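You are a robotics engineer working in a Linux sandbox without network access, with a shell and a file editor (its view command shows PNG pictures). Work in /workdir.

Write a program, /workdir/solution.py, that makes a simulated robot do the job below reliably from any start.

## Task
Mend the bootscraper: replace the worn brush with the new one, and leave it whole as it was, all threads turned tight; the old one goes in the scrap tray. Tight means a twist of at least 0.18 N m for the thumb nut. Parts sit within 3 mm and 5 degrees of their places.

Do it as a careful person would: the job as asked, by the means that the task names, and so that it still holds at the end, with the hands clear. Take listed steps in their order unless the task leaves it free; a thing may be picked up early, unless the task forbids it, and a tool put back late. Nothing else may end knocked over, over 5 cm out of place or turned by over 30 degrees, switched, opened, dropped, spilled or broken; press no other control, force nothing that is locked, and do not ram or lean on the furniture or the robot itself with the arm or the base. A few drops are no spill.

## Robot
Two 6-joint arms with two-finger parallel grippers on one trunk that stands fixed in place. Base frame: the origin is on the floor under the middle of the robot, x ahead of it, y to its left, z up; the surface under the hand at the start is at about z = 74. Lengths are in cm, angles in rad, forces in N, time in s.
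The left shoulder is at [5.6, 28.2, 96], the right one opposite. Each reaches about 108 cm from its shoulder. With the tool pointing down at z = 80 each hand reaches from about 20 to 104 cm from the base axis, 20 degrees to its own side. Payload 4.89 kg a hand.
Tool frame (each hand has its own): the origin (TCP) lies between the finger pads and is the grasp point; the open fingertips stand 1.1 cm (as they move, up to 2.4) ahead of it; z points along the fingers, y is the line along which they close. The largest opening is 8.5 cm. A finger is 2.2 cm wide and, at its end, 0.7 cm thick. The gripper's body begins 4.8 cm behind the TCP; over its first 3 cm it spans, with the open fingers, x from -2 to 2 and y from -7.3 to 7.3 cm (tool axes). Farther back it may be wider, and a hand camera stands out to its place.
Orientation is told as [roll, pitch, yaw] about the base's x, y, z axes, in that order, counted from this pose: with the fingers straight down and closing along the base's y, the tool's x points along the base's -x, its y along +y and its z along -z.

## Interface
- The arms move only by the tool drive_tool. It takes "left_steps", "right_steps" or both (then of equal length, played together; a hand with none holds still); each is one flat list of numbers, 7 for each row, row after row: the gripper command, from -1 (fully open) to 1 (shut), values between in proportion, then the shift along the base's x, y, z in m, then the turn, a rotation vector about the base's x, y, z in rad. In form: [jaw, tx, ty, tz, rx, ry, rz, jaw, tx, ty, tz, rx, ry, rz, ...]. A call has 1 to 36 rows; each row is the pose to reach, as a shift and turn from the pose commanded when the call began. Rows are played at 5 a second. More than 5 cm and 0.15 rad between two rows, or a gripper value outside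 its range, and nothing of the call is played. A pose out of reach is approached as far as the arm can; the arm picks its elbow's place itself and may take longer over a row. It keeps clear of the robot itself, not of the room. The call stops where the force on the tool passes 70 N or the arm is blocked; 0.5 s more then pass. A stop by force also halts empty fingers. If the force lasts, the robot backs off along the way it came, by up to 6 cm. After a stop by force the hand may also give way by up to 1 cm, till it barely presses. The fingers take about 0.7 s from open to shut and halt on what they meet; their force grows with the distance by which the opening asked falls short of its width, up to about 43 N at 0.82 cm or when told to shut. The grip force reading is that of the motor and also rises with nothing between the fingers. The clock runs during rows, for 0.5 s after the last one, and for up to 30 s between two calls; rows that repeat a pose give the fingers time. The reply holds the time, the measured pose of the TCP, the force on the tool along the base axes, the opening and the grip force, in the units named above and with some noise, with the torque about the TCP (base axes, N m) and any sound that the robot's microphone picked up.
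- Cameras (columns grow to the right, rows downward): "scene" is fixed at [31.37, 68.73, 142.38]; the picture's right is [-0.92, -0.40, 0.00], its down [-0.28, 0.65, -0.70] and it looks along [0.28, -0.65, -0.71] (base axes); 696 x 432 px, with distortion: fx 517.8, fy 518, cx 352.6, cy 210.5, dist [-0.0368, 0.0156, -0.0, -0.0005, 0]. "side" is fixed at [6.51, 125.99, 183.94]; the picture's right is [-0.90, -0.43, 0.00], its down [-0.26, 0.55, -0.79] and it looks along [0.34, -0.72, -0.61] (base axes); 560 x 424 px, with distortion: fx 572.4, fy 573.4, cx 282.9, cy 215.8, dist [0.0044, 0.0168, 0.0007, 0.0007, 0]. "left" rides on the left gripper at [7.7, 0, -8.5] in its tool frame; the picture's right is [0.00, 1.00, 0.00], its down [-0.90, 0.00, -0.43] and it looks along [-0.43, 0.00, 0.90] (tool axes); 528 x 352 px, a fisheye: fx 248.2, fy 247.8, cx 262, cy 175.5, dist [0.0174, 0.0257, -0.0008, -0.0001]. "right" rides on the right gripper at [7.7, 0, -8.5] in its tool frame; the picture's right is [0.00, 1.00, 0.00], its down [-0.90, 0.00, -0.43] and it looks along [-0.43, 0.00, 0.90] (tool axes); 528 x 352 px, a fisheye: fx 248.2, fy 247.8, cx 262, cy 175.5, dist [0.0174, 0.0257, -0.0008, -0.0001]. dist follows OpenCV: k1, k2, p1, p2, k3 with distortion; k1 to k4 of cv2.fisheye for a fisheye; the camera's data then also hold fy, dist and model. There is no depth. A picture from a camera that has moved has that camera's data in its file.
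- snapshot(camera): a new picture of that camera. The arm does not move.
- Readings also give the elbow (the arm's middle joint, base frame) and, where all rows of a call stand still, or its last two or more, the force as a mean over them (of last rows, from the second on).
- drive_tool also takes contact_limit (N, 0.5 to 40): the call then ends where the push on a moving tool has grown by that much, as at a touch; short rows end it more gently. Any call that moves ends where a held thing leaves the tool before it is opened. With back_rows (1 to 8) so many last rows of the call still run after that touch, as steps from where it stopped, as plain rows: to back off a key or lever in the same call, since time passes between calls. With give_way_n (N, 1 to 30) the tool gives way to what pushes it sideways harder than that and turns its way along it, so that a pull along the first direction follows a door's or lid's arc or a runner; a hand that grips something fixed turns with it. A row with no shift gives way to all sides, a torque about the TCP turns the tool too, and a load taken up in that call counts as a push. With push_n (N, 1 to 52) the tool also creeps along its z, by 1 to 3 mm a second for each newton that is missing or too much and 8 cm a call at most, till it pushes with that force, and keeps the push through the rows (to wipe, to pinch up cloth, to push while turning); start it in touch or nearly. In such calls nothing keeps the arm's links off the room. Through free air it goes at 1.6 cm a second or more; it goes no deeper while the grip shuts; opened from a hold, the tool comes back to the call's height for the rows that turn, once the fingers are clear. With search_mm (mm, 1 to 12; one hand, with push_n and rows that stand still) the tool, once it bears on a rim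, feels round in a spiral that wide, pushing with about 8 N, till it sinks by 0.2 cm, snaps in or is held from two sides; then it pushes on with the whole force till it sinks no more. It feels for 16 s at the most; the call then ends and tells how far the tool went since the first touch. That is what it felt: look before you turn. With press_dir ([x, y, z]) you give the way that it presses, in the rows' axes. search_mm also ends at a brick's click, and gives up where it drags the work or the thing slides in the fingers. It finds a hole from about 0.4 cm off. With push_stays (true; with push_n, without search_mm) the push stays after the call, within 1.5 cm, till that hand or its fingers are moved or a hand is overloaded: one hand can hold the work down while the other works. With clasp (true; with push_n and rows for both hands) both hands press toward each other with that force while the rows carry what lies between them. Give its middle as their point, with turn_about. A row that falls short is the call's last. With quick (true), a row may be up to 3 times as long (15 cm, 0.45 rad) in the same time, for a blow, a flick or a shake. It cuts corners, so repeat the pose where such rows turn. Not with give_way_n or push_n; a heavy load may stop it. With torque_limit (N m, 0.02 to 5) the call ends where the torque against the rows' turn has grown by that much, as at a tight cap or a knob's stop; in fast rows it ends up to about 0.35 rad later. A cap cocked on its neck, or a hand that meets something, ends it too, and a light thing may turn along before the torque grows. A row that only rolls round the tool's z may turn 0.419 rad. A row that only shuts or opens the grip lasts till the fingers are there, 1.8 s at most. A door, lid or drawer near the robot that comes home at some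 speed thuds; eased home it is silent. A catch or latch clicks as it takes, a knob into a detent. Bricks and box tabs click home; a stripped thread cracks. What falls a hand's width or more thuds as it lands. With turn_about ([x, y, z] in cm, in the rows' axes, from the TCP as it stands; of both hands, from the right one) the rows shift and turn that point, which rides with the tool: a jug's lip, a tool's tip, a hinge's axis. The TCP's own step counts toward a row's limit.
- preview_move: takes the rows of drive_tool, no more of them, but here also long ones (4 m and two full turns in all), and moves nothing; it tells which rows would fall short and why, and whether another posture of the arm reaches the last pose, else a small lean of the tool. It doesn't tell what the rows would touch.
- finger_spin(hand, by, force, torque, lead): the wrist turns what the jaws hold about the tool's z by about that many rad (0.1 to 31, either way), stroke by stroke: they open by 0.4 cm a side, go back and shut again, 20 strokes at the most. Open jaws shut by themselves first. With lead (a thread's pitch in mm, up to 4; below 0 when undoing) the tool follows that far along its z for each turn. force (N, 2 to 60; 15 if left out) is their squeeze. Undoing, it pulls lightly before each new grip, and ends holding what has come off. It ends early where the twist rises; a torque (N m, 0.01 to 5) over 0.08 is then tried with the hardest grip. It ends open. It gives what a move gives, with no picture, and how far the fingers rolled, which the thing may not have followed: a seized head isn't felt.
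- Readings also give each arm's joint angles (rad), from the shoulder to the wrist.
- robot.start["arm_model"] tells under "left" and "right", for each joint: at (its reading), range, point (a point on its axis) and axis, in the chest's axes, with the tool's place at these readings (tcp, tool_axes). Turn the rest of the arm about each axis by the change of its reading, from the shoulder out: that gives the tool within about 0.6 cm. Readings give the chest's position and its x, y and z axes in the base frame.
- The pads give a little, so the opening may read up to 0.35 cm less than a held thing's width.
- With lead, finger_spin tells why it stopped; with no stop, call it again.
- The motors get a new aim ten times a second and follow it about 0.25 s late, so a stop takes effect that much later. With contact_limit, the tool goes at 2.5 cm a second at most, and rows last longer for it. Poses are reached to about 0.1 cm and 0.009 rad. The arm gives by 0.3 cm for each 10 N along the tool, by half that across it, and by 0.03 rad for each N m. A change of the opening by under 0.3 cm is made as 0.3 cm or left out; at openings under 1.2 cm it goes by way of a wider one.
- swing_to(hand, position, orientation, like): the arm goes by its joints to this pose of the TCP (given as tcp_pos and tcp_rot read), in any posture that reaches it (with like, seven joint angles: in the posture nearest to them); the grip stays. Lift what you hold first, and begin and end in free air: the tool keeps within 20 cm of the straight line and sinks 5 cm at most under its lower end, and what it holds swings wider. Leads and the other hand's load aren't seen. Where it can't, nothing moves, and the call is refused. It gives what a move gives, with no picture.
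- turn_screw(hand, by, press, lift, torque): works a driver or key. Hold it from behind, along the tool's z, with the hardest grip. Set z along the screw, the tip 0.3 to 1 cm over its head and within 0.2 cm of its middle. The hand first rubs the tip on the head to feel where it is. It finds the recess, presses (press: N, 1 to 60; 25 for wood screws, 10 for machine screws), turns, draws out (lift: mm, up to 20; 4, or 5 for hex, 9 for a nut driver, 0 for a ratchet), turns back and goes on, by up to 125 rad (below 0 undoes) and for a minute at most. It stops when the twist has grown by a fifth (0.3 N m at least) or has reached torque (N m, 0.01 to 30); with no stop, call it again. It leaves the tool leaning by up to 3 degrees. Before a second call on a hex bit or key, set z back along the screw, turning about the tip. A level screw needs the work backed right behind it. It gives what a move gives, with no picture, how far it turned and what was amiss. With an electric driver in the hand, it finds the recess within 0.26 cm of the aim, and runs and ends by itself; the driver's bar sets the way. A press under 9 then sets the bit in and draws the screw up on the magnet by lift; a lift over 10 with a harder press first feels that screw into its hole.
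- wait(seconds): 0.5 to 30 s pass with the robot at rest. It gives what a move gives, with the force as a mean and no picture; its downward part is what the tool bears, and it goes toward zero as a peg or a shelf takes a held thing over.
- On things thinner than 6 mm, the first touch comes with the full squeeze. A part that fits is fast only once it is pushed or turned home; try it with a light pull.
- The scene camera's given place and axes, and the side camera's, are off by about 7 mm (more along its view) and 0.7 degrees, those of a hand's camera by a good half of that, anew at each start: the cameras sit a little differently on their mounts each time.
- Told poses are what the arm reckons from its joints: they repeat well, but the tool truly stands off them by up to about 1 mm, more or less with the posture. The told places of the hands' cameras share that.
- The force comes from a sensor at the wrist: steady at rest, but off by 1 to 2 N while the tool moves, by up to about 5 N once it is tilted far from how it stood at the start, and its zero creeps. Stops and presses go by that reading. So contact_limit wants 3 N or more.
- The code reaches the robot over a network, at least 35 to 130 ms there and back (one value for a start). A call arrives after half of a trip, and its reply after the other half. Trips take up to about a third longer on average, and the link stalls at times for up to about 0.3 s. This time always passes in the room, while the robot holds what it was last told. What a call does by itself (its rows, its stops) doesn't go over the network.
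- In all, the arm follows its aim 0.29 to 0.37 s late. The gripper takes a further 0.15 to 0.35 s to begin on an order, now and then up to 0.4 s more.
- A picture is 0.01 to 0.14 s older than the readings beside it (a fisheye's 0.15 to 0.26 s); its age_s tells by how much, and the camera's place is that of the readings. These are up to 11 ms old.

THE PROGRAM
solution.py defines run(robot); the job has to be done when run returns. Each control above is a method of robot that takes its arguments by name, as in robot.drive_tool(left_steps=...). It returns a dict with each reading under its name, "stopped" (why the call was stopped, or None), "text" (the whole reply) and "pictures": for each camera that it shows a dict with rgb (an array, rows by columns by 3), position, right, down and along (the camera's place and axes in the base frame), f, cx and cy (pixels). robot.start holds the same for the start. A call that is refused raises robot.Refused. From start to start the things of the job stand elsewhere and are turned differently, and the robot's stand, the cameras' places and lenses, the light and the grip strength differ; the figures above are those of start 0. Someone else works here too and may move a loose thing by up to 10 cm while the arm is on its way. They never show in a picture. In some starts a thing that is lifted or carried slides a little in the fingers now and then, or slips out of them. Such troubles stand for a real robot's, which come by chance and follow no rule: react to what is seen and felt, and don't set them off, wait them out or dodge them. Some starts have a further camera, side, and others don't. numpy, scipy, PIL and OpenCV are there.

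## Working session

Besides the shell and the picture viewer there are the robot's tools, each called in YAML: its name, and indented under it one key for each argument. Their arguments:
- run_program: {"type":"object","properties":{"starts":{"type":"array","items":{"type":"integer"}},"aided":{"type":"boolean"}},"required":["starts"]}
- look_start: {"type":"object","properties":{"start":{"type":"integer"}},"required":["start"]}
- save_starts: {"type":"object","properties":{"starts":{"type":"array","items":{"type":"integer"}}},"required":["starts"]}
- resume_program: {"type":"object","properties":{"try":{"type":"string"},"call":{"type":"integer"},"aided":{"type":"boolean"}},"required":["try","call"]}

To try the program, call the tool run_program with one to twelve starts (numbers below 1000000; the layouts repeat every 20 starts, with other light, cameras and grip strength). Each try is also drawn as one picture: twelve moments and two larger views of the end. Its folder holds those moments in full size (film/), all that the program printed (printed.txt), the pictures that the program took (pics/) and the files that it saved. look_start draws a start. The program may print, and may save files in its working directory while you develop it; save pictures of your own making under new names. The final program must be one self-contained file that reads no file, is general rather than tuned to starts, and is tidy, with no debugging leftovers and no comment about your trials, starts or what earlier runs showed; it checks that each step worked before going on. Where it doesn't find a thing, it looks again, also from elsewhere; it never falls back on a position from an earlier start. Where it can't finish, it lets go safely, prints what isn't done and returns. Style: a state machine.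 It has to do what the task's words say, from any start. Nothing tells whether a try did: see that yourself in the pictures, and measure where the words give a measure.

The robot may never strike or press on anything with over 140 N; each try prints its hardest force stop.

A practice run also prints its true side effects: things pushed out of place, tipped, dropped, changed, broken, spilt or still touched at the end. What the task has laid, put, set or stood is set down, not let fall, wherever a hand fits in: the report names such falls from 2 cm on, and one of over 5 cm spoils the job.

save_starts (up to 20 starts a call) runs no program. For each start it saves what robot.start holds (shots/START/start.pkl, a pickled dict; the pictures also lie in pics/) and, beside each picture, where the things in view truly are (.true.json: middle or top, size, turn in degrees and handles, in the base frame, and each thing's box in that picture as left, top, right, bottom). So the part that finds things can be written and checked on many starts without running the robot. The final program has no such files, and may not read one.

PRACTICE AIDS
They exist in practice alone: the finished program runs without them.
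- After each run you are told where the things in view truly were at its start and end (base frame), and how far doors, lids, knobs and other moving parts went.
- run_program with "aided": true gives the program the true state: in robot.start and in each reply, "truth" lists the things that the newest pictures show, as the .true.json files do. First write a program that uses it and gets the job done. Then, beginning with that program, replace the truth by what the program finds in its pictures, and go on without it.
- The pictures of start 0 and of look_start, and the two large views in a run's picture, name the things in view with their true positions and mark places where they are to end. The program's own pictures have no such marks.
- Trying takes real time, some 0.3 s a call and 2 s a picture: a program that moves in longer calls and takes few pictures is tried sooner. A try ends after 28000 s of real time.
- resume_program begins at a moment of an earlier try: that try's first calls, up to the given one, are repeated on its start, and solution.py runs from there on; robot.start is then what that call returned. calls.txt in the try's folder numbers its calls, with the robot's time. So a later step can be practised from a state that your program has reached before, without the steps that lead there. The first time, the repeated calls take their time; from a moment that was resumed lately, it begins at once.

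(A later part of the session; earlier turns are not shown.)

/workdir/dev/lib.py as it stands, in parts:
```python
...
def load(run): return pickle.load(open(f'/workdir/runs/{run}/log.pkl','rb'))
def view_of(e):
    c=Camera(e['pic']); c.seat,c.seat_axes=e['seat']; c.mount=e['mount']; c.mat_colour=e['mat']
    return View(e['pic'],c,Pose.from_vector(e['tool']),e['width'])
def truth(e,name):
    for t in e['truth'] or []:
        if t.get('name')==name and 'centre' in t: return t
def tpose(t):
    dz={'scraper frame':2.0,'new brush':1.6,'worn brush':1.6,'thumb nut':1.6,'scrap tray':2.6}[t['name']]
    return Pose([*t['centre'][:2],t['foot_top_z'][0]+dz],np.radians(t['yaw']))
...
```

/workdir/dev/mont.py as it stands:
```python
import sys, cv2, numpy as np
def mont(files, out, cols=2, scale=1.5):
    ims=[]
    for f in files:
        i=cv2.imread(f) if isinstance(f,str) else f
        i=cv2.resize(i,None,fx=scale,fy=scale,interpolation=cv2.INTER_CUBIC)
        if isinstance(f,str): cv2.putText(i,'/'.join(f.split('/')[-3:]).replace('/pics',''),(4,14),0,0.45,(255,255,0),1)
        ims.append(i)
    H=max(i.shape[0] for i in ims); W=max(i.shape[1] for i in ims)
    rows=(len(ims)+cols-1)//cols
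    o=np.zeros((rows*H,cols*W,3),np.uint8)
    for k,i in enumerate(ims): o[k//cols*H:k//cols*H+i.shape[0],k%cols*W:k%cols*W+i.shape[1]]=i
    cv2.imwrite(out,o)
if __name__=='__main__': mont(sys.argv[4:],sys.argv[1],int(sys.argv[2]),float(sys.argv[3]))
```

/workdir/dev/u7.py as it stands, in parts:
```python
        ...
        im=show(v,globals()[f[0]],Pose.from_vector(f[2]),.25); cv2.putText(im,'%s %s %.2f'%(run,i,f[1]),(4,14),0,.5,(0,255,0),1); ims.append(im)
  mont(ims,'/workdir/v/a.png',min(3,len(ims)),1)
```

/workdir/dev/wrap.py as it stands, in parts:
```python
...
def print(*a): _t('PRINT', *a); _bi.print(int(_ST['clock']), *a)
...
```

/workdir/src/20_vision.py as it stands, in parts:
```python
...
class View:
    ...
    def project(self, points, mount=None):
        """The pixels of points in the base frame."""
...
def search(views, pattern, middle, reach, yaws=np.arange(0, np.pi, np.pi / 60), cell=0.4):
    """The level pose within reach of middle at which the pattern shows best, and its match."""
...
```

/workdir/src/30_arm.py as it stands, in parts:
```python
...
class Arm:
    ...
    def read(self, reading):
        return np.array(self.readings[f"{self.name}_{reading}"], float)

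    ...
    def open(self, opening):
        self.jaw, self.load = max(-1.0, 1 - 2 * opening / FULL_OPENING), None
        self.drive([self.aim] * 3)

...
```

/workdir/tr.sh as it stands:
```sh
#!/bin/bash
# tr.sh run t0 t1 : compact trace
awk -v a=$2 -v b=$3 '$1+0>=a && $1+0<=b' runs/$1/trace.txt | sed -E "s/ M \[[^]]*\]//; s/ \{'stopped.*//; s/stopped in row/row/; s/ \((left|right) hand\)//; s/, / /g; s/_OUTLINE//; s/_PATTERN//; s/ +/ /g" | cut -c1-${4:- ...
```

```bash
cd /workdir && for s in 41 42 43 44 45 47 48 54; do echo "== $s"; awk '/INJECTED/{n=$5; c=0} n&&/TRUTH (thumb|worn|new)/&&c<1{print n,$0; c++}' runs/017_start$s/trace.txt | tr -s ' ' | cut -c1-110; done; cd dev; cat > last.py <<'EOF'
from lib import *
# last.py run:time ... : first look after that time, cropped round a thing
ims=[]
for a in sys.argv[1:]:
    run,t,name=a.split(':'); L=load(run); known={}
    name={'n':'thumb nut','w':'worn brush','b':'new brush'}[name]
    for i,e in enumerate(L):
        if e['clock']>=float(t) and truth(e,name): break
    v=view_of(e); c=v.project(np.array(truth(e,name)['centre'])).astype(int); r=55 if name=='thumb nut' else 165
    im=cv2.copyMakeBorder(v.rgb[...,::-1].astype(np.uint8),r,r,r,r,cv2.BORDER_CONSTANT)[c[1]:c[1]+2*r,c[0]:c[0]+2*r]
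    im=cv2.resize(im,(495,495),interpolation=cv2.INTER_CUBIC); cv2.putText(im,'%s #%d tilt %s'%(run,i,truth(e,name)['tilt']),(4,14),0,.5,(0,255,0),1); ims.append(im)
mont(ims,'/workdir/v/a.png',4,1)
EOF
python3 last.py 017_start41:492:b 017_start43:455:w 017_start48:386:w 017_start47:485:w 017_start42:281:n 017_start44:637:n 017_start45:617:n 017_start47:968:n
```

```text
== 41
in 283.0 TRUTH thumb nut [50.7, -22.8, 77.4] -98.0 0
in 354.8 TRUTH worn brush [58.5, 14.4, 79.2] -51.0 0
in 489.8 TRUTH new brush [59.8, -24.0, 78.6] 83.0 95
== 42
in 291.8 TRUTH thumb nut [57.3, -20.8, 79.4] -44.0 52
== 43
in 326.8 TRUTH thumb nut [55.8, -18.0, 77.4] 2.0 0
in 449.9 TRUTH worn brush [53.4, 13.8, 76.6] -172.0 95
== 44
in 308.6 TRUTH thumb nut [59.6, -12.7, 77.4] 103.0 0
in 380.7 TRUTH worn brush [56.1, 23.9, 79.2] -56.0 0
in 509.6 TRUTH new brush [59.3, -21.3, 76.6] 0.0 0
in 642.9 TRUTH thumb nut [60.0, -10.4, 78.0] -82.0 90
== 45
in 307.3 TRUTH thumb nut [77.9, -19.1, 77.4] 95.0 0
in 364.2 TRUTH worn brush [82.4, -4.5, 79.8] -85.0 5
in 516.3 TRUTH new brush [79.2, -29.7, 79.0] 69.0 11
in 623.0 TRUTH thumb nut [77.0, -19.4, 77.4] 96.0 0
== 47
in 410.2 TRUTH thumb nut [51.4, -18.2, 77.4] -5.0 0
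in 480.1 TRUTH worn brush [52.5, 18.1, 78.7] -38.0 13
in 857.3 TRUTH new brush [52.2, -30.8, 77.4] -138.0 7
in 973.4 TRUTH thumb nut [51.6, -17.9, 77.4] -173.0 180
== 48
in 315.4 TRUTH thumb nut [50.1, -34.1, 75.4] 126.0 0
in 386.3 TRUTH worn brush [53.2, -5.4, 79.4] -84.0 49
== 54
in 405.8 TRUTH thumb nut [50.3, -16.1, 77.4] -133.0 0
```

View /workdir/v/a.png

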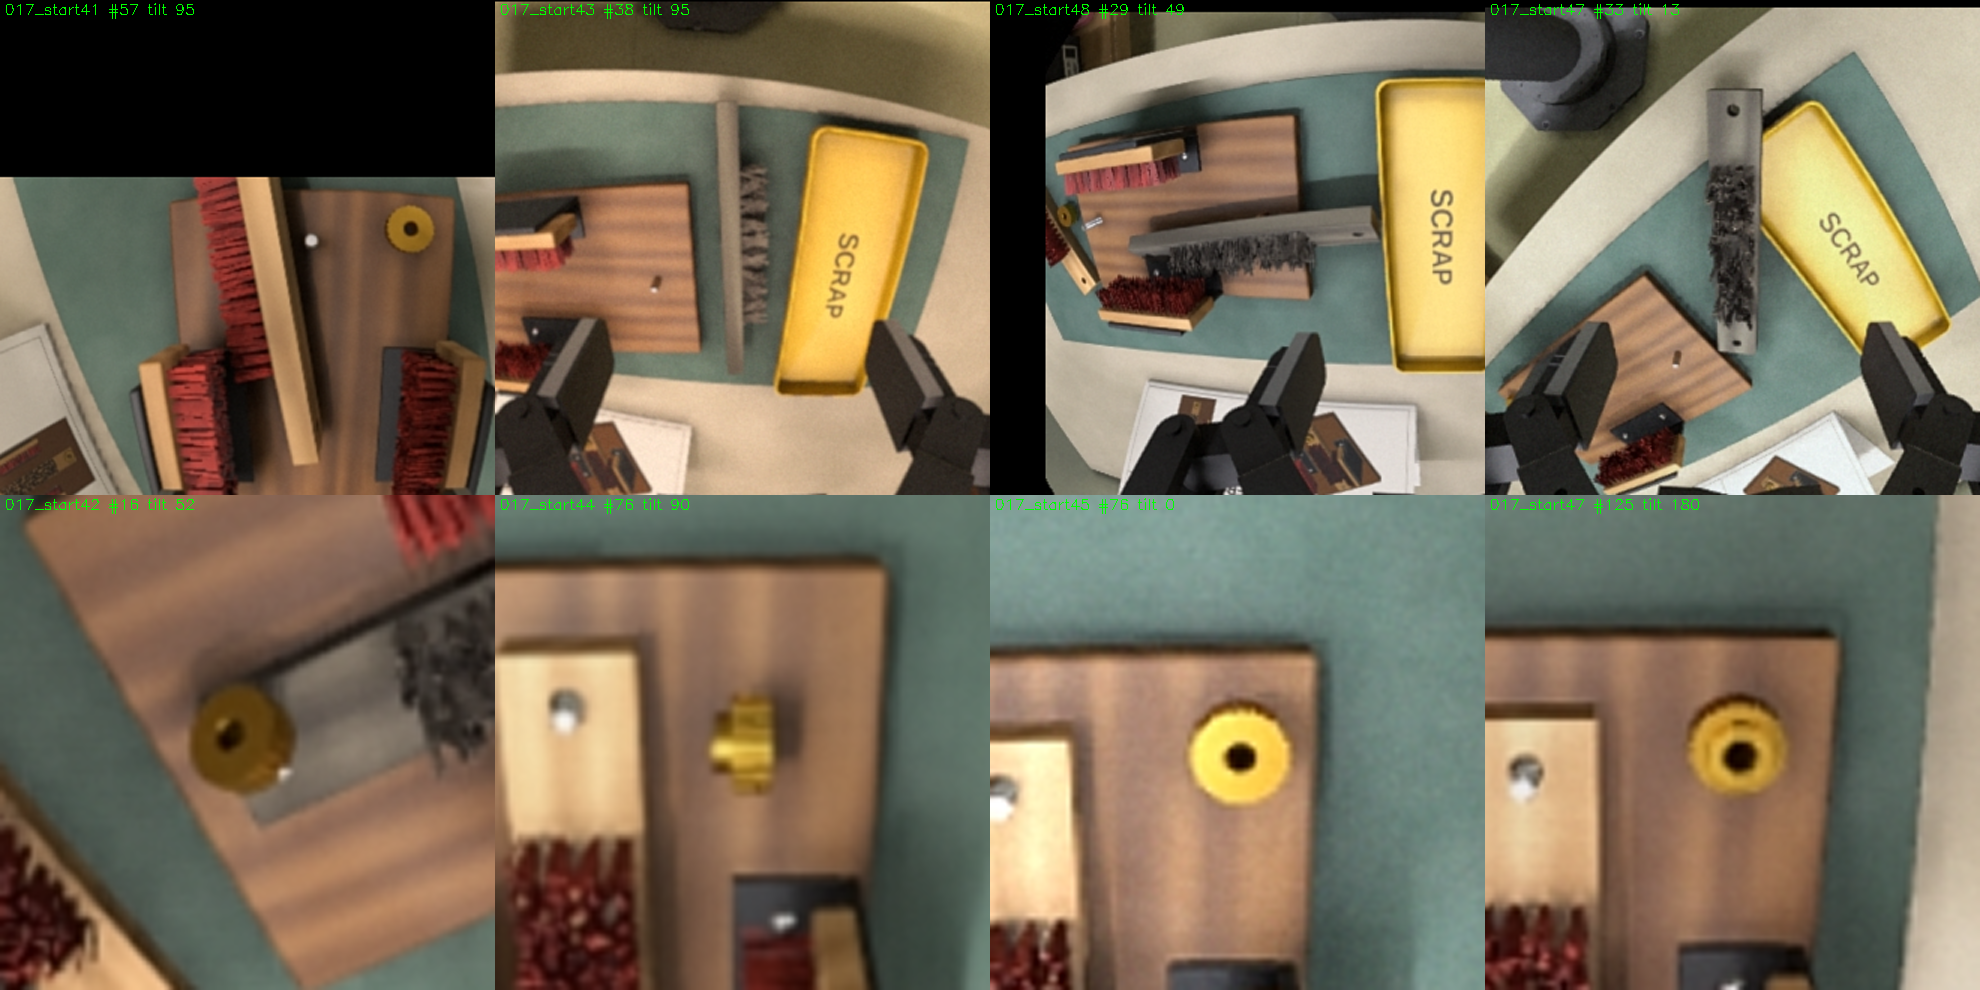

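```bash
cd /workdir && cat > dev/slips.py <<'EOF'
import re,glob,sys,numpy as np
tot={}
for f in sorted(glob.glob('/workdir/runs/*/trace.txt')):
    run=f.split('/')[-2]; txt=open(f).read()
    if int(run[:3])<int(sys.argv[1]) or 'PLAN' in txt: continue
    st=None; p0=None; ph=None
    for l in txt.splitlines():
        if '>>' in l: st=l.split()[2]; p0=None; ph=None
        m=re.search(r'drive [lr] (\d+).*?\[([^\]]*)\] \[([^\]]*)\] F.* w (\S+) (\S+)',l)
        if m:
            p=np.array(eval(m[2])); w,ff=float(m[4]),float(m[5])
            if p0 is None and ff>20 and w>2: p0=p; d=0; q=p; t0=float(l.split()[0]); tot[st]=tot.get(st,0)+1
            if p0 is not None: d+=np.linalg.norm(p-q); q=p
            if 'left the tool' in l and p0 is not None: print(run,st,'OUT  path %.1f lateral %.1f up %.1f t %.0f'%(d,np.hypot(*(p-p0)[:2]),p[2]-p0[2],float(l.split()[0])-t0),'row',re.search(r'in row (\d+)',l)[1] if 'in row' in l else '','of',m[1]); p0=None
        m=re.search(r'hold \[(.*) \| \S+ (\S+)',l)
        if m and p0 is not None:
            a=float(m[2])
            if ph is not None and abs(a-ph)>2.5: print(run,st,'droop %.1f path %.1f'%(a-ph,d))
            ph=a
print(tot)
EOF
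python3 dev/slips.py 12; grep -c " 88\.[0-9]* |\| 89\.[0-9]* | .*\]$" /dev/null; for f in runs/01[3-6]*/trace.txt; do awk -v r=$(basename $(dirname $f)) '/TRUTH (worn|new) brush/{z=$7+0; if(z>86){print r,$3; exit}}' $f; done; grep "TRUTH scraper leaflet" runs/017_start48/trace.txt | head -5;  grep -h "TRUTH scraper leaflet\|TRUTH scraper kit" runs/01[3-6]*/trace.txt | awk '{print $4,$5,$6,$7,$8,$9}' | sort -u | grep leaflet | tr '\n' ';'
```

```text
012_start8 fit_new_brush droop 5.8 path 0.3
012_start8 fit_new_brush droop 4.9 path 2.8
012_start8 fit_new_brush droop 3.8 path 4.3
012_start8 fit_new_brush droop 8.2 path 7.0
013_start11 scrap_worn_brush droop 3.9 path 29.3
013_start11 fit_new_brush OUT  path 10.2 lateral 4.2 up 5.7 t 19 row 6 of 15
013_start6 scrap_worn_brush droop 3.3 path 35.6
013_start9 fit_new_brush OUT  path 5.3 lateral 0.1 up 5.3 t 9 row 4 of 6
013_start9 start_nut OUT  path 3.4 lateral 0.0 up 3.4 t 2 row 8 of 9
015_start13 scrap_worn_brush droop 5.0 path 16.2
015_start15 scrap_worn_brush OUT  path 3.7 lateral 0.1 up 3.7 t 10 row 4 of 5
015_start15 scrap_worn_brush droop 5.1 path 34.8
015_start16 scrap_worn_brush OUT  path 1.5 lateral 0.1 up 1.5 t 4 row 5 of 5
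016_start13 fit_new_brush OUT  path 7.1 lateral 1.5 up 5.7 t 16 row 6 of 15
016_start28 scrap_worn_brush droop 3.1 path 29.0
016_start30 fit_new_brush OUT  path 5.6 lateral 0.0 up 5.6 t 10 row 6 of 6
016_start35 fit_new_brush droop 2.8 path 23.0
016_start36 fit_new_brush OUT  path 1.9 lateral 0.0 up 1.8 t 4 row 6 of 6
016_start38 scrap_worn_brush droop 4.3 path 35.4
{'unscrew_nut': 12, 'lay_nut_aside': 38, 'look_at_worn_brush': 11, 'scrap_worn_brush': 50, 'look_at_new_brush': 40, 'fit_new_brush': 80, 'look_at_nut_to_fit': 8, 'start_nut': 33, 'check_nut': 39, 'withdraw': 1}
0
   5.1      TRUTH scraper leaflet [85.9, -10.1, 87.3] -88.0 0
 439.6      TRUTH scraper leaflet [86.3, -10.7, 87.3] -89.0 0
 450.0      TRUTH scraper leaflet [91.1, -9.8, 87.3] -100.0 0
1002.3      TRUTH scraper leaflet [91.5, -10.0, 87.3] -101.0 0
leaflet [100.6, -4.5, 87.3] -86.0 0;leaflet [100.8, 3.2, 87.3] -98.0 0;leaflet [101.3, 2.0, 87.3] -104.0 0;leaflet [110.0, -5.5, 87.3] -94.0 0;leaflet [82.6, -19.2, 87.3] -89.0 0;leaflet [84.9, 3.8, 87.3] -87.0 0;leaflet [85.9, -10.1, 87.3] -88.0 0;leaflet [87.3, -6.1, 87.3] -90.0 0;leaflet [88.3, -11.7, 87.3] -95.0 0;leaflet [89.0, -5.1, 87.3] -93.0 0;leaflet [89.2, 7.0, 87.3] -100.0 0;leaflet [89.3, -12.2, 87.3] -93.0 0;leaflet [90.1, -4.0, 87.3] -90.0 0;leaflet [90.7, -7.8, 87.3] -86.0 0;leaflet [93.3, -1.1, 87.3] -96.0 0;leaflet [94.0, -15.8, 87.3] -92.0 0;leaflet [95.2, -0.1, 87.3] -100.0 0;leaflet [96.1, -0.6, 87.3] -82.0 0;leaflet [96.2, -9.9, 87.3] -75.0 0;leaflet [99.5, 28.1, 87.3] -45.0 0;
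```

```bash
cd /workdir && ./tr.sh 017_start45 616 680 150 | grep -v "search\|> find" | head -48; echo; ./tr.sh 017_start47 492 547 150 | grep -v "search\|> find\|look " | head -44
```

```text
 616.7 #285 drive r 3 [77.92 -18.96 82.92] [0.0 -0.002 1.662] F [0.0 -0.5 0.1] w 0.0 24.2 
 616.7 PRINT INJECTED drop in start_nut at [12.21 -5.86 6.32 | 0.0 -0.1 179.96] w 0.0
 616.7 PRINT start_nut: the right hand lost what it held
 618.4 #286 drive r 3 [77.92 -18.96 82.92] [0.0 -0.002 1.662] F [0.1 -0.4 0.1] w 1.49 0.0 
 618.4 >> look_at_nut_to_fit
 619.9 #287 drive r 4 [77.91 -19.0 89.54] [0.0 -0.002 1.662] F [0.1 -0.7 -0.2] w 1.49 0.1 
 622.0 #288 drive r 4 [78.33 -22.99 99.02] [0.002 0.0 1.662] F [-0.2 -0.5 0.3] w 8.53 0.0 
 623.0 TRUTH thumb nut [77.0 -19.4 77.4] 96.0 0
 623.0 look 76 right [78.33 -22.99 99.02 | 0.1 0.0 95.23]
 623.0 best NUT 1.00 n1 [77.08 -19.34 78.20 | -0.0 0.0 108.81] moved [0.22 0.02 -0.00 | -0.0 0.0 13.54]
 623.0 fit BOARD 0.87 [82.69 -6.40 76.60 | 0.0 0.0 -84.89] moved [0.14 0.04 -0.00 | -0.0 0.0 -0.16] 
 623.0 > straddle_nut
 625.3 #291 drive r 4 [77.06 -19.35 89.45] [0.005 0.0 1.66] F [-0.2 -1.2 0.1] w 4.21 0.1 
 629.1 #292 drive r 9 co6 [77.09 -19.34 82.17] [0.005 0.0 1.66] F [0.0 -0.6 0.5] w 4.21 0.0 
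 630.1 look 77 right [77.09 -19.34 82.18 | 0.3 0.0 95.11]
 630.1 best NUT 1.00 n1 [77.02 -19.27 78.09 | 0.0 -0.0 108.81] moved [0.09 0.03 -0.11 | 0.0 -0.0 0.00]
 633.3 #295 drive r 12 co5 [77.02 -19.22 79.25] [0.005 0.0 1.66] F [-0.3 -0.7 0.9] w 4.21 0.0 
 633.3 >> start_nut
 635.0 #296 drive r 3 [77.04 -19.24 79.13] [-0.002 -0.004 1.66] F [-0.3 -0.9 0.6] w 2.67 29.5 
 635.0 > carry_nut [83.70 -17.72 79.80 | -0.0 -0.0 95.27]
 637.5 #297 drive r 9 co12 [77.03 -19.24 82.92] [-0.002 -0.004 1.66] F [-0.2 0.0 -0.3] w 2.67 29.8 
 638.5 TRUTH thumb nut [77.0 -19.3 81.2] 96.0 0
 638.5 look 78 right [77.02 -19.24 82.91 | -0.1 -0.2 95.11]
 638.5 best NUT 0.97 n1 [76.97 -19.23 81.94 | -0.4 -0.1 95.11] moved [0.01 0.06 0.02 | -0.3 0.2 0.00]
 642.5 #300 drive r 9 co6 [83.7 -17.71 82.84] [-0.002 -0.004 1.66] F [-0.3 -1.0 -0.3] w 2.67 29.4 
 643.5 TRUTH thumb nut [83.7 -17.8 81.1] 96.0 0
 643.5 look 79 right [83.71 -17.71 82.84 | -0.1 -0.2 95.11]
 643.5 best NUT 0.89 n9 [83.67 -17.74 81.92 | -0.6 -0.1 95.11] moved [-0.04 -0.02 0.07 | -0.4 0.1 0.00]
 645.0 #303 drive r 2 [83.71 -17.71 82.84] [-0.002 -0.004 1.66] F [-0.3 -0.9 -0.1] w 2.67 29.6 
 645.0 hold [-0.03 0.04 -0.92 | 0.0 0.0 0.00]
 647.8 #304 drive r 14 co3 [83.71 -17.7 81.5] [-0.002 -0.002 1.663] F [0.1 -0.5 -1.4] w 2.67 29.7 row 11: TOUCH
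 665.1 #305 drive r 10 pu8 se3 [83.19 -17.76 81.33] [-0.002 -0.001 1.612] F [5.5 1.5 11.1] w 2.67 29.8 {'the right tool went since the first touch': [
 665.1 > carry_nut [83.70 -17.72 79.80 | -0.0 -0.0 95.27]
 666.6 #306 drive r 4 co12 [82.85 -17.85 82.14] [0.007 0.0 1.613] F [-0.2 -0.6 -0.1] w 2.67 29.4 
 667.6 TRUTH scraper frame [82.2 -6.4 79.8] -87.0 0
 667.6 TRUTH new brush [82.2 -6.5 78.6] 93.0 0
 667.6 TRUTH thumb nut [82.8 -17.9 80.5] 94.0 0
 667.6 look 80 right [82.85 -17.85 82.10 | 0.4 0.0 92.42]
 667.6 best NUT 0.94 n1 [82.81 -17.93 81.43 | 0.0 0.4 92.42] moved [-0.05 0.00 0.20 | -0.4 0.4 0.00]
 669.1 #309 drive r 3 co6 [83.48 -17.66 82.08] [0.007 0.0 1.659] F [0.2 -0.6 -0.3] w 2.67 29.7 
 670.1 TRUTH thumb nut [83.5 -17.7 80.5] 97.0 0
 670.1 look 81 right [83.48 -17.67 82.09 | 0.4 0.0 95.00]
 670.1 best NUT 0.91 n9 [83.45 -17.77 81.43 | 0.1 0.3 95.06] moved [-0.03 -0.01 0.06 | -0.3 0.3 -0.00]
 671.6 #312 drive r 2 [83.56 -17.62 82.16] [0.007 0.0 1.658] F [-0.6 -0.6 -0.1] w 2.67 29.9 
 671.6 hold [-0.11 0.03 -0.65 | 0.0 0.0 0.00]
 673.5 #313 drive r 14 co3 [83.59 -17.63 81.68] [0.007 0.0 1.658] F [-0.1 -0.5 1.0] w 2.67 29.5 row 7: TOUCH

 492.5 best END 0.92 n21 [61.59 10.96 76.25 | -0.9 -1.8 140.94] moved [-0.02 0.68 -3.37 | -0.9 -1.8 -2.18]
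 492.5 fit HOLE 1.00 [61.60 10.92 76.25 | -0.9 -1.8 140.94] moved [-0.03 0.02 -0.00 | -0.0 -0.0 0.00] 
 492.5 best END 0.94 n1 [61.61 10.93 76.18 | -2.2 -3.5 140.75] moved [-0.01 -0.01 -0.08 | -1.4 -1.7 -0.21]
 492.5 fit BOARD 1.00 [58.03 -6.27 76.60 | 0.0 0.0 -92.50] moved [0.11 -0.10 0.00 | 0.0 0.0 -0.06] 
 492.5 >> scrap_worn_brush
 492.5 > pick_brush left worn brush
 496.4 #139 drive l 6 [45.93 23.45 89.48] [-0.002 0.002 -0.673] F [0.9 0.4 -0.3] w 5.63 0.1 
 499.4 #140 drive l 7 co6 [45.92 23.45 84.1] [-0.002 0.002 -0.673] F [0.3 0.5 -0.2] w 5.63 0.1 
 500.5 best END 0.88 n12 [43.66 25.28 79.69 | 1.5 8.2 -38.36] moved [-0.09 0.02 0.08 | 1.5 -0.3 0.25]
 500.5 fit HOLE 1.00 [43.63 25.24 79.69 | 1.5 8.2 -38.36] moved [0.00 -0.05 -0.00 | 0.0 -0.0 -0.00] 
 500.5 best END 0.91 n5 [43.65 25.28 79.71 | 3.4 8.0 -38.23] moved [-0.01 0.04 0.01 | 1.9 -0.2 0.13]
 504.7 #143 drive l 12 co5 [45.8 23.53 80.23] [-0.002 0.002 -0.665] F [0.4 -0.1 -0.1] w 5.63 0.0 
 506.6 #144 drive l 3 [45.81 23.53 80.25] [0.0 0.002 -0.665] F [0.3 0.2 0.2] w 4.19 41.1 
 507.6 best END 0.46 n16 [43.64 25.14 79.68 | 0.0 8.6 -38.12] moved [0.08 -0.07 -0.02 | 0.0 0.6 -0.02]
 507.6 fit HOLE 0.86 [43.54 25.09 79.69 | 0.0 8.6 -38.12] moved [-0.04 -0.11 0.00 | 0.0 -0.0 -0.00] 
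 507.6 best END 0.66 n5 [43.39 25.22 80.15 | 0.0 9.6 -38.13] moved [-0.27 0.01 0.42 | 0.0 1.0 -0.00]
 507.6 hold [8.40 -0.17 -2.01 | 0.0 9.5 -0.02]
 511.2 #147 drive l 6 co8 [45.8 23.55 82.17] [0.0 0.002 -0.665] F [0.2 0.5 -1.5] w 4.03 35.3 
 512.3 TRUTH worn brush [52.5 18.2 79.7] -38.0 13
 512.3 best END 0.94 n1 [43.66 25.22 81.86 | 0.0 12.7 -38.18] moved [0.27 -0.00 -0.16 | 0.1 3.2 -0.08]
 512.3 hold [8.51 -0.02 -2.84 | 0.0 12.7 -0.08]
 512.3 PRINT scrap_worn_brush: the worn brush tipped in the fingers
 514.6 #150 drive l 16 co4 [45.79 23.51 81.03] [-0.002 -0.009 -0.669] F [0.9 -0.2 0.2] w 4.0 34.7 row 8: TOUCH
 516.3 #151 drive l 3 [45.8 23.5 81.03] [-0.004 0.0 -0.669] F [0.6 0.2 -0.3] w 5.52 0.1 
 516.3 >> look_at_worn_brush
 517.8 #152 drive l 4 [45.79 23.54 89.52] [-0.002 0.0 -0.667] F [0.7 0.4 -0.7] w 5.52 0.0 
 519.9 #153 drive l 7 [56.99 25.92 98.98] [-0.002 0.009 -0.01] F [-0.1 0.1 -0.7] w 8.51 0.0 
 520.9 TRUTH worn brush [52.2 18.0 78.6] -38.0 13
 520.9 best TRAY 0.90 n3 [61.04 25.82 77.20 | -0.0 0.0 -0.72] moved [-0.34 -0.06 -0.00 | -0.0 0.0 -0.72]
 523.3 #156 drive l 7 [49.41 20.74 98.98] [0.003 0.004 -0.667] F [0.8 0.7 -0.2] w 8.51 0.1 
 526.0 #159 drive l 4 [48.55 21.18 89.53] [0.0 0.007 -0.677] F [0.3 0.5 0.0] w 8.51 0.1 
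 527.0 best END 0.87 n14 [43.26 25.14 79.78 | 0.4 0.8 -37.37] moved [0.90 -0.29 2.58 | 0.4 0.8 1.63]
 527.0 fit HOLE 1.00 [43.20 25.08 79.78 | 0.4 0.8 -37.37] moved [-0.01 -0.08 -0.00 | 0.0 0.0 0.00] 
 527.0 best END 0.93 n5 [43.21 25.10 79.38 | 0.7 0.6 -36.69] moved [0.00 0.02 -0.41 | 0.4 -0.2 0.68]
 530.4 #162 drive l 5 [58.47 13.69 89.5] [-0.005 0.003 -0.639] F [-0.1 0.6 0.1] w 8.51 0.0 
 531.4 best END 0.93 n21 [61.41 10.99 76.29 | -1.1 -1.2 142.13] moved [-0.02 0.44 -3.09 | -1.1 -1.2 -1.18]
 531.4 fit HOLE 0.93 [61.41 10.94 76.29 | -1.1 -1.2 142.13] moved [-0.03 0.04 -0.00 | -0.0 -0.0 0.00] 
 531.4 best END 0.94 n1 [61.44 10.94 76.17 | -2.5 -2.9 141.68] moved [-0.02 -0.02 -0.11 | -1.4 -1.7 -0.48]
 531.4 fit BOARD 1.00 [58.01 -6.27 76.60 | 0.0 0.0 -92.42] moved [0.12 -0.12 0.00 | 0.0 0.0 0.01] 
 531.4 >> scrap_worn_brush
 531.4 > pick_brush left worn brush
 535.1 #165 drive l 6 [45.52 23.27 89.5] [-0.002 0.004 -0.661] F [0.5 0.8 -0.4] w 5.63 0.0 
 538.3 #166 drive l 7 co6 [45.53 23.25 83.87] [-0.002 0.004 -0.661] F [0.2 0.5 -0.1] w 5.63 0.1 
 539.3 best END 0.83 n12 [43.28 25.06 79.64 | 1.4 7.7 -37.63] moved [-0.11 0.01 0.27 | 1.3 -0.2 0.20]
```

```bash
cd /workdir && cat > dev/nutstart.py <<'EOF'
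import re,glob,sys,numpy as np
for f in sorted(glob.glob('/workdir/runs/*/trace.txt')):
    run=f.split('/')[-2]; L=open(f).read().splitlines()
    if int(run[:3])<int(sys.argv[1]): continue
    hold=None; tn=tf=None
    for i,l in enumerate(L):
        m=re.search(r'hold \[(\S+) (\S+) (\S+)',l)
        if m: hold=np.array([float(x) for x in m.groups()])
        m=re.search(r'TRUTH thumb nut (\[.*\])',l)
        if m: tn=eval(m[1])
        if 'pu8 se3' in l:
            g=lambda s:(np.array(eval(re.findall(r'\[[^\]]*\]',s)[0])),eval(re.findall(r'\[[^\]]*\]',s)[2]))
            (p0,f0),(p1,f1)=g(L[i-1]),g(l); dt=float(l.split()[0])-float(L[i-1].split()[0])
            msg=re.search(r' w \S+ \S+ (.*)',l)[1]
            print(run[:3],run[9:],'bottom %.2f'%(p0[2]+hold[2]-1.6),'T' if 'TOUCH' in L[i-1] else '-','Fz %.1f'%f0[2],'-> %.2f'%(p1[2]+hold[2]-1.6),'dxy',np.round((p1-p0)[:2],2),'F',f1,'%.0fs'%dt,msg[:28])
EOF
python3 dev/nutstart.py 13; grep "pu8 se3" runs/017_start45/trace.txt | cut -c150-500
```

```text
013 11 bottom 79.16 T Fz -1.0 -> 79.03 dxy [-0.1  -0.06] F [2.2, 0.1, 0.6] 6s stopped in row 10 (right han
013 17 bottom 79.09 T Fz -1.8 -> 79.06 dxy [0.01 0.01] F [-0.6, -0.3, 0.7] 6s stopped in row 10 (right han
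013 5 bottom 79.05 T Fz 0.4 -> 79.03 dxy [-0.01 -0.01] F [1.1, 1.0, 0.8] 6s stopped in row 10 (right han
013 6 bottom 79.05 T Fz 0.4 -> 79.02 dxy [0. 0.] F [0.2, -0.1, 0.8] 6s stopped in row 10 (right han
013 9 bottom 78.96 T Fz -0.8 -> 78.94 dxy [-0.01  0.  ] F [1.8, 0.0, 2.7] 6s stopped in row 10 (right han
015 0 bottom 79.04 T Fz -2.7 -> 78.99 dxy [-0.02 -0.02] F [-0.2, 0.4, 0.4] 6s stopped in row 10 (right han
015 12 bottom 78.99 T Fz -3.1 -> 78.93 dxy [-0.03 -0.02] F [1.4, -1.0, 0.7] 6s stopped in row 10 (right han
015 14 bottom 78.90 T Fz -1.5 -> 78.80 dxy [0.02 0.01] F [-1.2, 0.5, 0.7] 6s stopped in row 10 (right han
015 15 bottom 78.95 T Fz 0.4 -> 78.82 dxy [-0.02 -0.02] F [1.4, -0.4, 0.5] 12s stopped in row 10 (right han
015 16 bottom 79.04 T Fz -3.1 -> 79.02 dxy [-0.01  0.  ] F [0.2, 0.2, 0.5] 5s stopped in row 10 (right han
015 18 bottom 78.98 T Fz -1.9 -> 78.93 dxy [-0.02  0.  ] F [-0.1, -0.4, -0.1] 6s stopped in row 10 (right han
015 19 bottom 79.06 T Fz -1.1 -> 78.98 dxy [-0.03  0.  ] F [0.7, 0.3, -0.1] 5s stopped in row 10 (right han
016 13 bottom 78.93 T Fz -0.5 -> 78.81 dxy [-0.01 -0.01] F [-1.3, -0.1, 1.1] 6s stopped in row 10 (right han
016 21 bottom 79.02 T Fz -2.4 -> 78.96 dxy [-0.02 -0.04] F [-0.6, -0.8, 0.8] 6s stopped in row 10 (right han
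016 22 bottom 78.87 T Fz 0.1 -> 78.84 dxy [-0.01 -0.01] F [0.7, 0.6, -0.3] 6s stopped in row 10 (right han
016 23 bottom 78.91 T Fz 0.5 -> 78.85 dxy [-0.03  0.  ] F [0.7, -0.5, 1.2] 6s stopped in row 10 (right han
016 24 bottom 79.01 T Fz -1.8 -> 78.92 dxy [-0.01  0.05] F [0.8, 0.2, 1.0] 6s stopped in row 10 (right han
016 27 bottom 78.97 T Fz -1.0 -> 78.95 dxy [-0.01  0.  ] F [-0.4, 0.0, 0.5] 6s stopped in row 10 (right han
016 28 bottom 79.08 T Fz -2.5 -> 79.05 dxy [-0.01  0.01] F [-0.1, -0.1, 0.7] 5s stopped in row 10 (right han
016 30 bottom 79.00 T Fz -0.9 -> 78.93 dxy [-0.03 -0.03] F [2.6, 1.3, -0.2] 7s stopped in row 10 (right han
016 33 bottom 79.06 T Fz -2.5 -> 78.99 dxy [-0.02 -0.02] F [0.5, 0.2, -0.3] 5s stopped in row 10 (right han
016 35 bottom 78.90 T Fz 0.4 -> 78.88 dxy [-0.01  0.  ] F [0.0, -0.3, 0.7] 6s stopped in row 10 (right han
016 36 bottom 79.32 T Fz 0.3 -> 78.98 dxy [-0.06 -0.09] F [0.0, 0.1, 1.4] 6s stopped in row 10 (right han
016 38 bottom 79.31 T Fz 0.1 -> 79.07 dxy [-0.03 -0.1 ] F [0.8, 0.5, 1.1] 6s stopped in row 10 (right han
017 45 bottom 78.98 T Fz -1.4 -> 78.81 dxy [-0.52 -0.06] F [5.5, 1.5, 11.1] 17s  {'the right tool went since
017 45 bottom 79.43 T Fz 1.0 -> 79.42 dxy [ 0.06 -0.31] F [2.3, 1.3, 6.6] 17s  {'the right tool went since
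017 45 bottom 79.39 T Fz 1.5 -> 79.38 dxy [ 0.07 -0.31] F [2.6, 0.6, 6.8] 17s  {'the right tool went since
went since the first touch': [-0.5, -0.06, -0.16]}
ent since the first touch': [0.06, -0.32, -0.01]}
t since the first touch': [0.07, -0.32, 0.0]}
```

```bash
cd /workdir && ./tr.sh 017_start43 418 446 130 | grep -v "search\|> find\|look \|best\|fit " | head -30; echo; ./tr.sh 017_start54 400 409 150 | head; grep -l "TRUTH worn brush \[[0-9.]*, [-0-9.]*, 8[6-9]\|TRUTH new brush \[[0-9.]*, [-0-9.]*, 8[6-9]" runs/01[3-7]*/trace.txt
```

```text
 418.0 #127 drive l 5 co8 [59.96 -13.95 81.74] [0.0 0.001 1.682] F [0.8 -0.6 -1.6] w 4.0 38.8 
 419.1 TRUTH worn brush [58.8 -5.3 81.1] -83.0 0
 419.1 hold [8.76 -0.04 -0.98 | -0.0 -0.2 0.08]
 420.9 #130 drive l 5 co8 [59.96 -13.89 83.06] [0.0 0.001 1.682] F [0.6 -0.4 -1.9] w 4.0 38.7 
 422.0 TRUTH worn brush [58.8 -5.3 82.4] -83.0 0
 422.0 hold [8.76 -0.04 -0.97 | -0.0 -0.3 0.08]
 422.0 > carry_brush left worn brush [56.07 23.98 76.60 | 0.0 0.0 1.98]
 429.2 #133 drive l 15 co6 [54.8 -9.8 89.72] [0.002 0.005 1.337] F [1.2 -0.5 -1.3] w 4.0 38.7 
 430.3 TRUTH worn brush [56.7 -1.3 89.0] -103.0 1
 430.3 hold [8.74 -0.05 -0.79 | -0.0 -1.0 0.03]
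 437.9 #136 drive l 15 co6 [47.67 4.17 89.6] [-0.002 0.021 0.684] F [1.2 -0.3 -1.6] w 4.0 39.0 
 439.0 TRUTH worn brush [54.3 9.7 88.8] -140.0 2
 439.0 hold [8.76 -0.04 -0.98 | -0.0 -0.3 0.07]
 441.8 #139 drive l 4 co6 [46.86 8.4 89.77] [0.0 0.003 0.53] F [1.0 -0.7 -1.4] w 4.0 38.8 
 443.2 #140 drive l 2 [46.84 8.35 89.77] [0.0 0.002 0.529] F [0.4 -0.7 -0.4] w 4.65 0.0 
 445.2 #141 drive l 3 [46.84 8.35 89.77] [0.0 0.002 0.529] F [0.3 -0.4 -0.3] w 0.0 31.9 
 445.2 PRINT INJECTED drop in scrap_worn_brush at [-15.06 -9.99 13.17 | -0.0 0.1 112.99] w 0.0
 445.2 PRINT scrap_worn_brush: the left hand lost what it held

 401.6 #75 drive r 3 [49.82 -16.17 82.9] [-0.001 0.003 2.087] F [-0.2 -0.1 0.8] w 1.47 0.0 
 401.6 >> look_at_nut_to_remove
 401.6 > find right nut
 403.2 #76 drive r 4 [49.76 -16.18 89.52] [-0.001 0.003 2.087] F [0.0 -0.2 0.2] w 1.47 0.0 
 404.7 #77 drive r 4 [51.61 -19.52 99.02] [0.0 0.002 2.089] F [-0.1 -0.2 0.4] w 8.51 0.0 
 405.8 TRUTH thumb nut [50.3 -16.1 77.4] -133.0 0
 405.8 look 18 right [51.61 -19.51 99.02 | -0.1 0.1 119.69]
 405.8 search NUT 0.99 [50.35 -16.26 78.20 | 0.0 0.0 94.50]
 407.6 #80 drive r 5 [50.7 -20.19 99.03] [-0.003 0.002 1.646] F [-0.1 0.2 0.6] w 8.51 0.1 
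 408.6 look 19 right [50.70 -20.18 99.03 | -0.1 0.1 94.37]
runs/017_start43/trace.txt
```

```bash
cd /workdir && ls && cat build.sh && wc -l src/*.py && cat src/10_base.py
```

```text
build.sh
dev
pics
runs
shots
solution.py
src
start0
tr.sh
v
#!/bin/bash
# ./build.sh [dev files...]
cd /workdir
python3 - "$@" <<'PY'
import sys,glob
s='\n\n\n'.join(open(f).read().strip('\n') for f in sorted(glob.glob('src/*.py')))+'\n'
for f in sys.argv[1:]: s+=open(f).read()
open('solution.py','w').write(s)
PY
python3 -c "import solution" && wc -l solution.py; rm -f trace.txt; rm -rf __pycache__
  129 src/10_base.py
  382 src/20_vision.py
  172 src/30_arm.py
  535 src/40_task.py
 1218 total
"""Mend the bootscraper: swap its worn brush for the new one.

A state machine. The hand cameras find the parts by their colours and
outlines, and calibrate their own mounts on the scraper's board. Every state
checks its result and names the next state. Lengths are in cm, angles in rad.
"""
from collections import Counter, namedtuple
from itertools import cycle

import cv2
import numpy as np
from scipy.optimize import least_squares
from scipy.spatial.transform import Rotation

# The kit's measures.
TABLE_Z = 74.0
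MAT = 0.6
BOARD_LENGTH, BOARD_WIDTH, BOARD_HEIGHT, BOARD_BEVEL = 30.0, 18.0, 2.0, 0.17
WALL_END, WALL_INSIDE, WALL_OUTSIDE, WALL_HEIGHT = 6.3, 4.6, 8.6, 8.5
HOLE_AT, HOLE_RADIUS = 11.5, 0.475
STUD_HEIGHT, PIN_HEIGHT = 2.7, 1.4
BRUSH_LENGTH, BRUSH_WIDTH, BRUSH_BACK = 26.0, 4.0, 1.6
BRISTLE_END, BRISTLE_HEIGHT = 7.0, 2.4
NUT_RADIUS, NUT_BORE, NUT_HEIGHT = 1.38, 0.45, 1.6
TRAY_LENGTH, TRAY_WIDTH, TRAY_HEIGHT, TRAY_FLOOR = 29.0, 10.5, 2.6, 0.4
THREAD_PITCH_MM = 1.25

# The robot's measures.
TOOL_DOWN = np.diag([-1.0, 1.0, -1.0])
FULL_OPENING = 8.51
WRIST_ABOVE, WRIST_BEHIND, WRIST_ASIDE = 24.2, 10.0, 13.3
ARM_STRETCH, WRIST_RANGE = 80.8, 2.9

UP = np.array([0.0, 0.0, 1.0])


def wrap(angle):
    return (angle + np.pi) % (2 * np.pi) - np.pi


def heading(yaw):
    return np.array([np.cos(yaw), np.sin(yaw), 0.0])


def turn(angles):
    """The rotation matrix of [roll, pitch, yaw]."""
    return Rotation.from_euler("xyz", angles).as_matrix()


def ramp(value, zero, one):
    return np.clip((value - zero) / (one - zero), 0.0, 1.0)


def at_height(point, z):
    return np.array([point[0], point[1], z])


def apart(a, b):
    """The distance between two points, seen from above."""
    return float(np.hypot(a[0] - b[0], a[1] - b[1]))


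def fingertip(opening):
    """How far the fingertips stand ahead of the TCP."""
    return float(np.interp(opening, [0, 2.9, 4.25, 5.9, 8.5],
                           [2.37, 2.34, 2.18, 1.88, 1.05]))


class Pose:
    """A place and an orientation: of a hand, its TCP; of a thing, the middle of its top face."""

    def __init__(self, origin, yaw=0.0, pitch=0.0, roll=0.0):
        self.origin = np.array(origin, float)
        self.yaw, self.pitch, self.roll = float(yaw), float(pitch), float(roll)
        self.axes = turn([roll, pitch, yaw])

    @classmethod
    def from_vector(cls, v):
        return cls(v[:3], v[5], v[4], v[3])

    @classmethod
    def from_axes(cls, origin, axes):
        return cls.from_vector([*origin, *Rotation.from_matrix(axes).as_euler("xyz")])

    @property
    def vector(self):
        return np.array([*self.origin, self.roll, self.pitch, self.yaw])

    @property
    def tilt(self):
        return float(np.arccos(np.clip(self.axes[2, 2], -1, 1)))

    @property
    def inverse(self):
        return Pose.from_axes(self.to_own([0, 0, 0]), self.axes.T)

    def __matmul__(self, inner):
        """The pose that inner describes in this pose's own frame."""
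        return Pose.from_axes(self.to_base(inner.origin), self.axes @ inner.axes)

    def raised(self, height):
        return Pose(self.origin + height * UP, self.yaw, self.pitch, self.roll)

    def levelled(self, z=None):
        return Pose(self.origin if z is None else at_height(self.origin, z), self.yaw)

    def to_base(self, points):
        return self.origin + np.asarray(points, float) @ self.axes.T

    def to_own(self, points):
        return (np.asarray(points, float) - self.origin) @ self.axes

    def reversed(self):
        """The same place, counted from the other end."""
        return Pose(self.origin, wrap(self.yaw + np.pi), -self.pitch, -self.roll)

    def facing(self, yaw):
        """This pose or its reverse, whichever points more nearly along yaw."""
        return self if np.cos(self.yaw - yaw) >= 0 else self.reversed()


def path_through(poses, step, turn_step=0.12):
    """The poses after the first, with as many between them as such steps need."""
    path = []
    for start, end in zip(poses, poses[1:]):
        change = end.vector - start.vector
        count = int(max(np.linalg.norm(change[:3]) / step, np.linalg.norm(change[3:]) / turn_step)) + 1
        path += [Pose.from_vector(start.vector + change * (k + 1) / count) for k in range(count)]
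    return path
```

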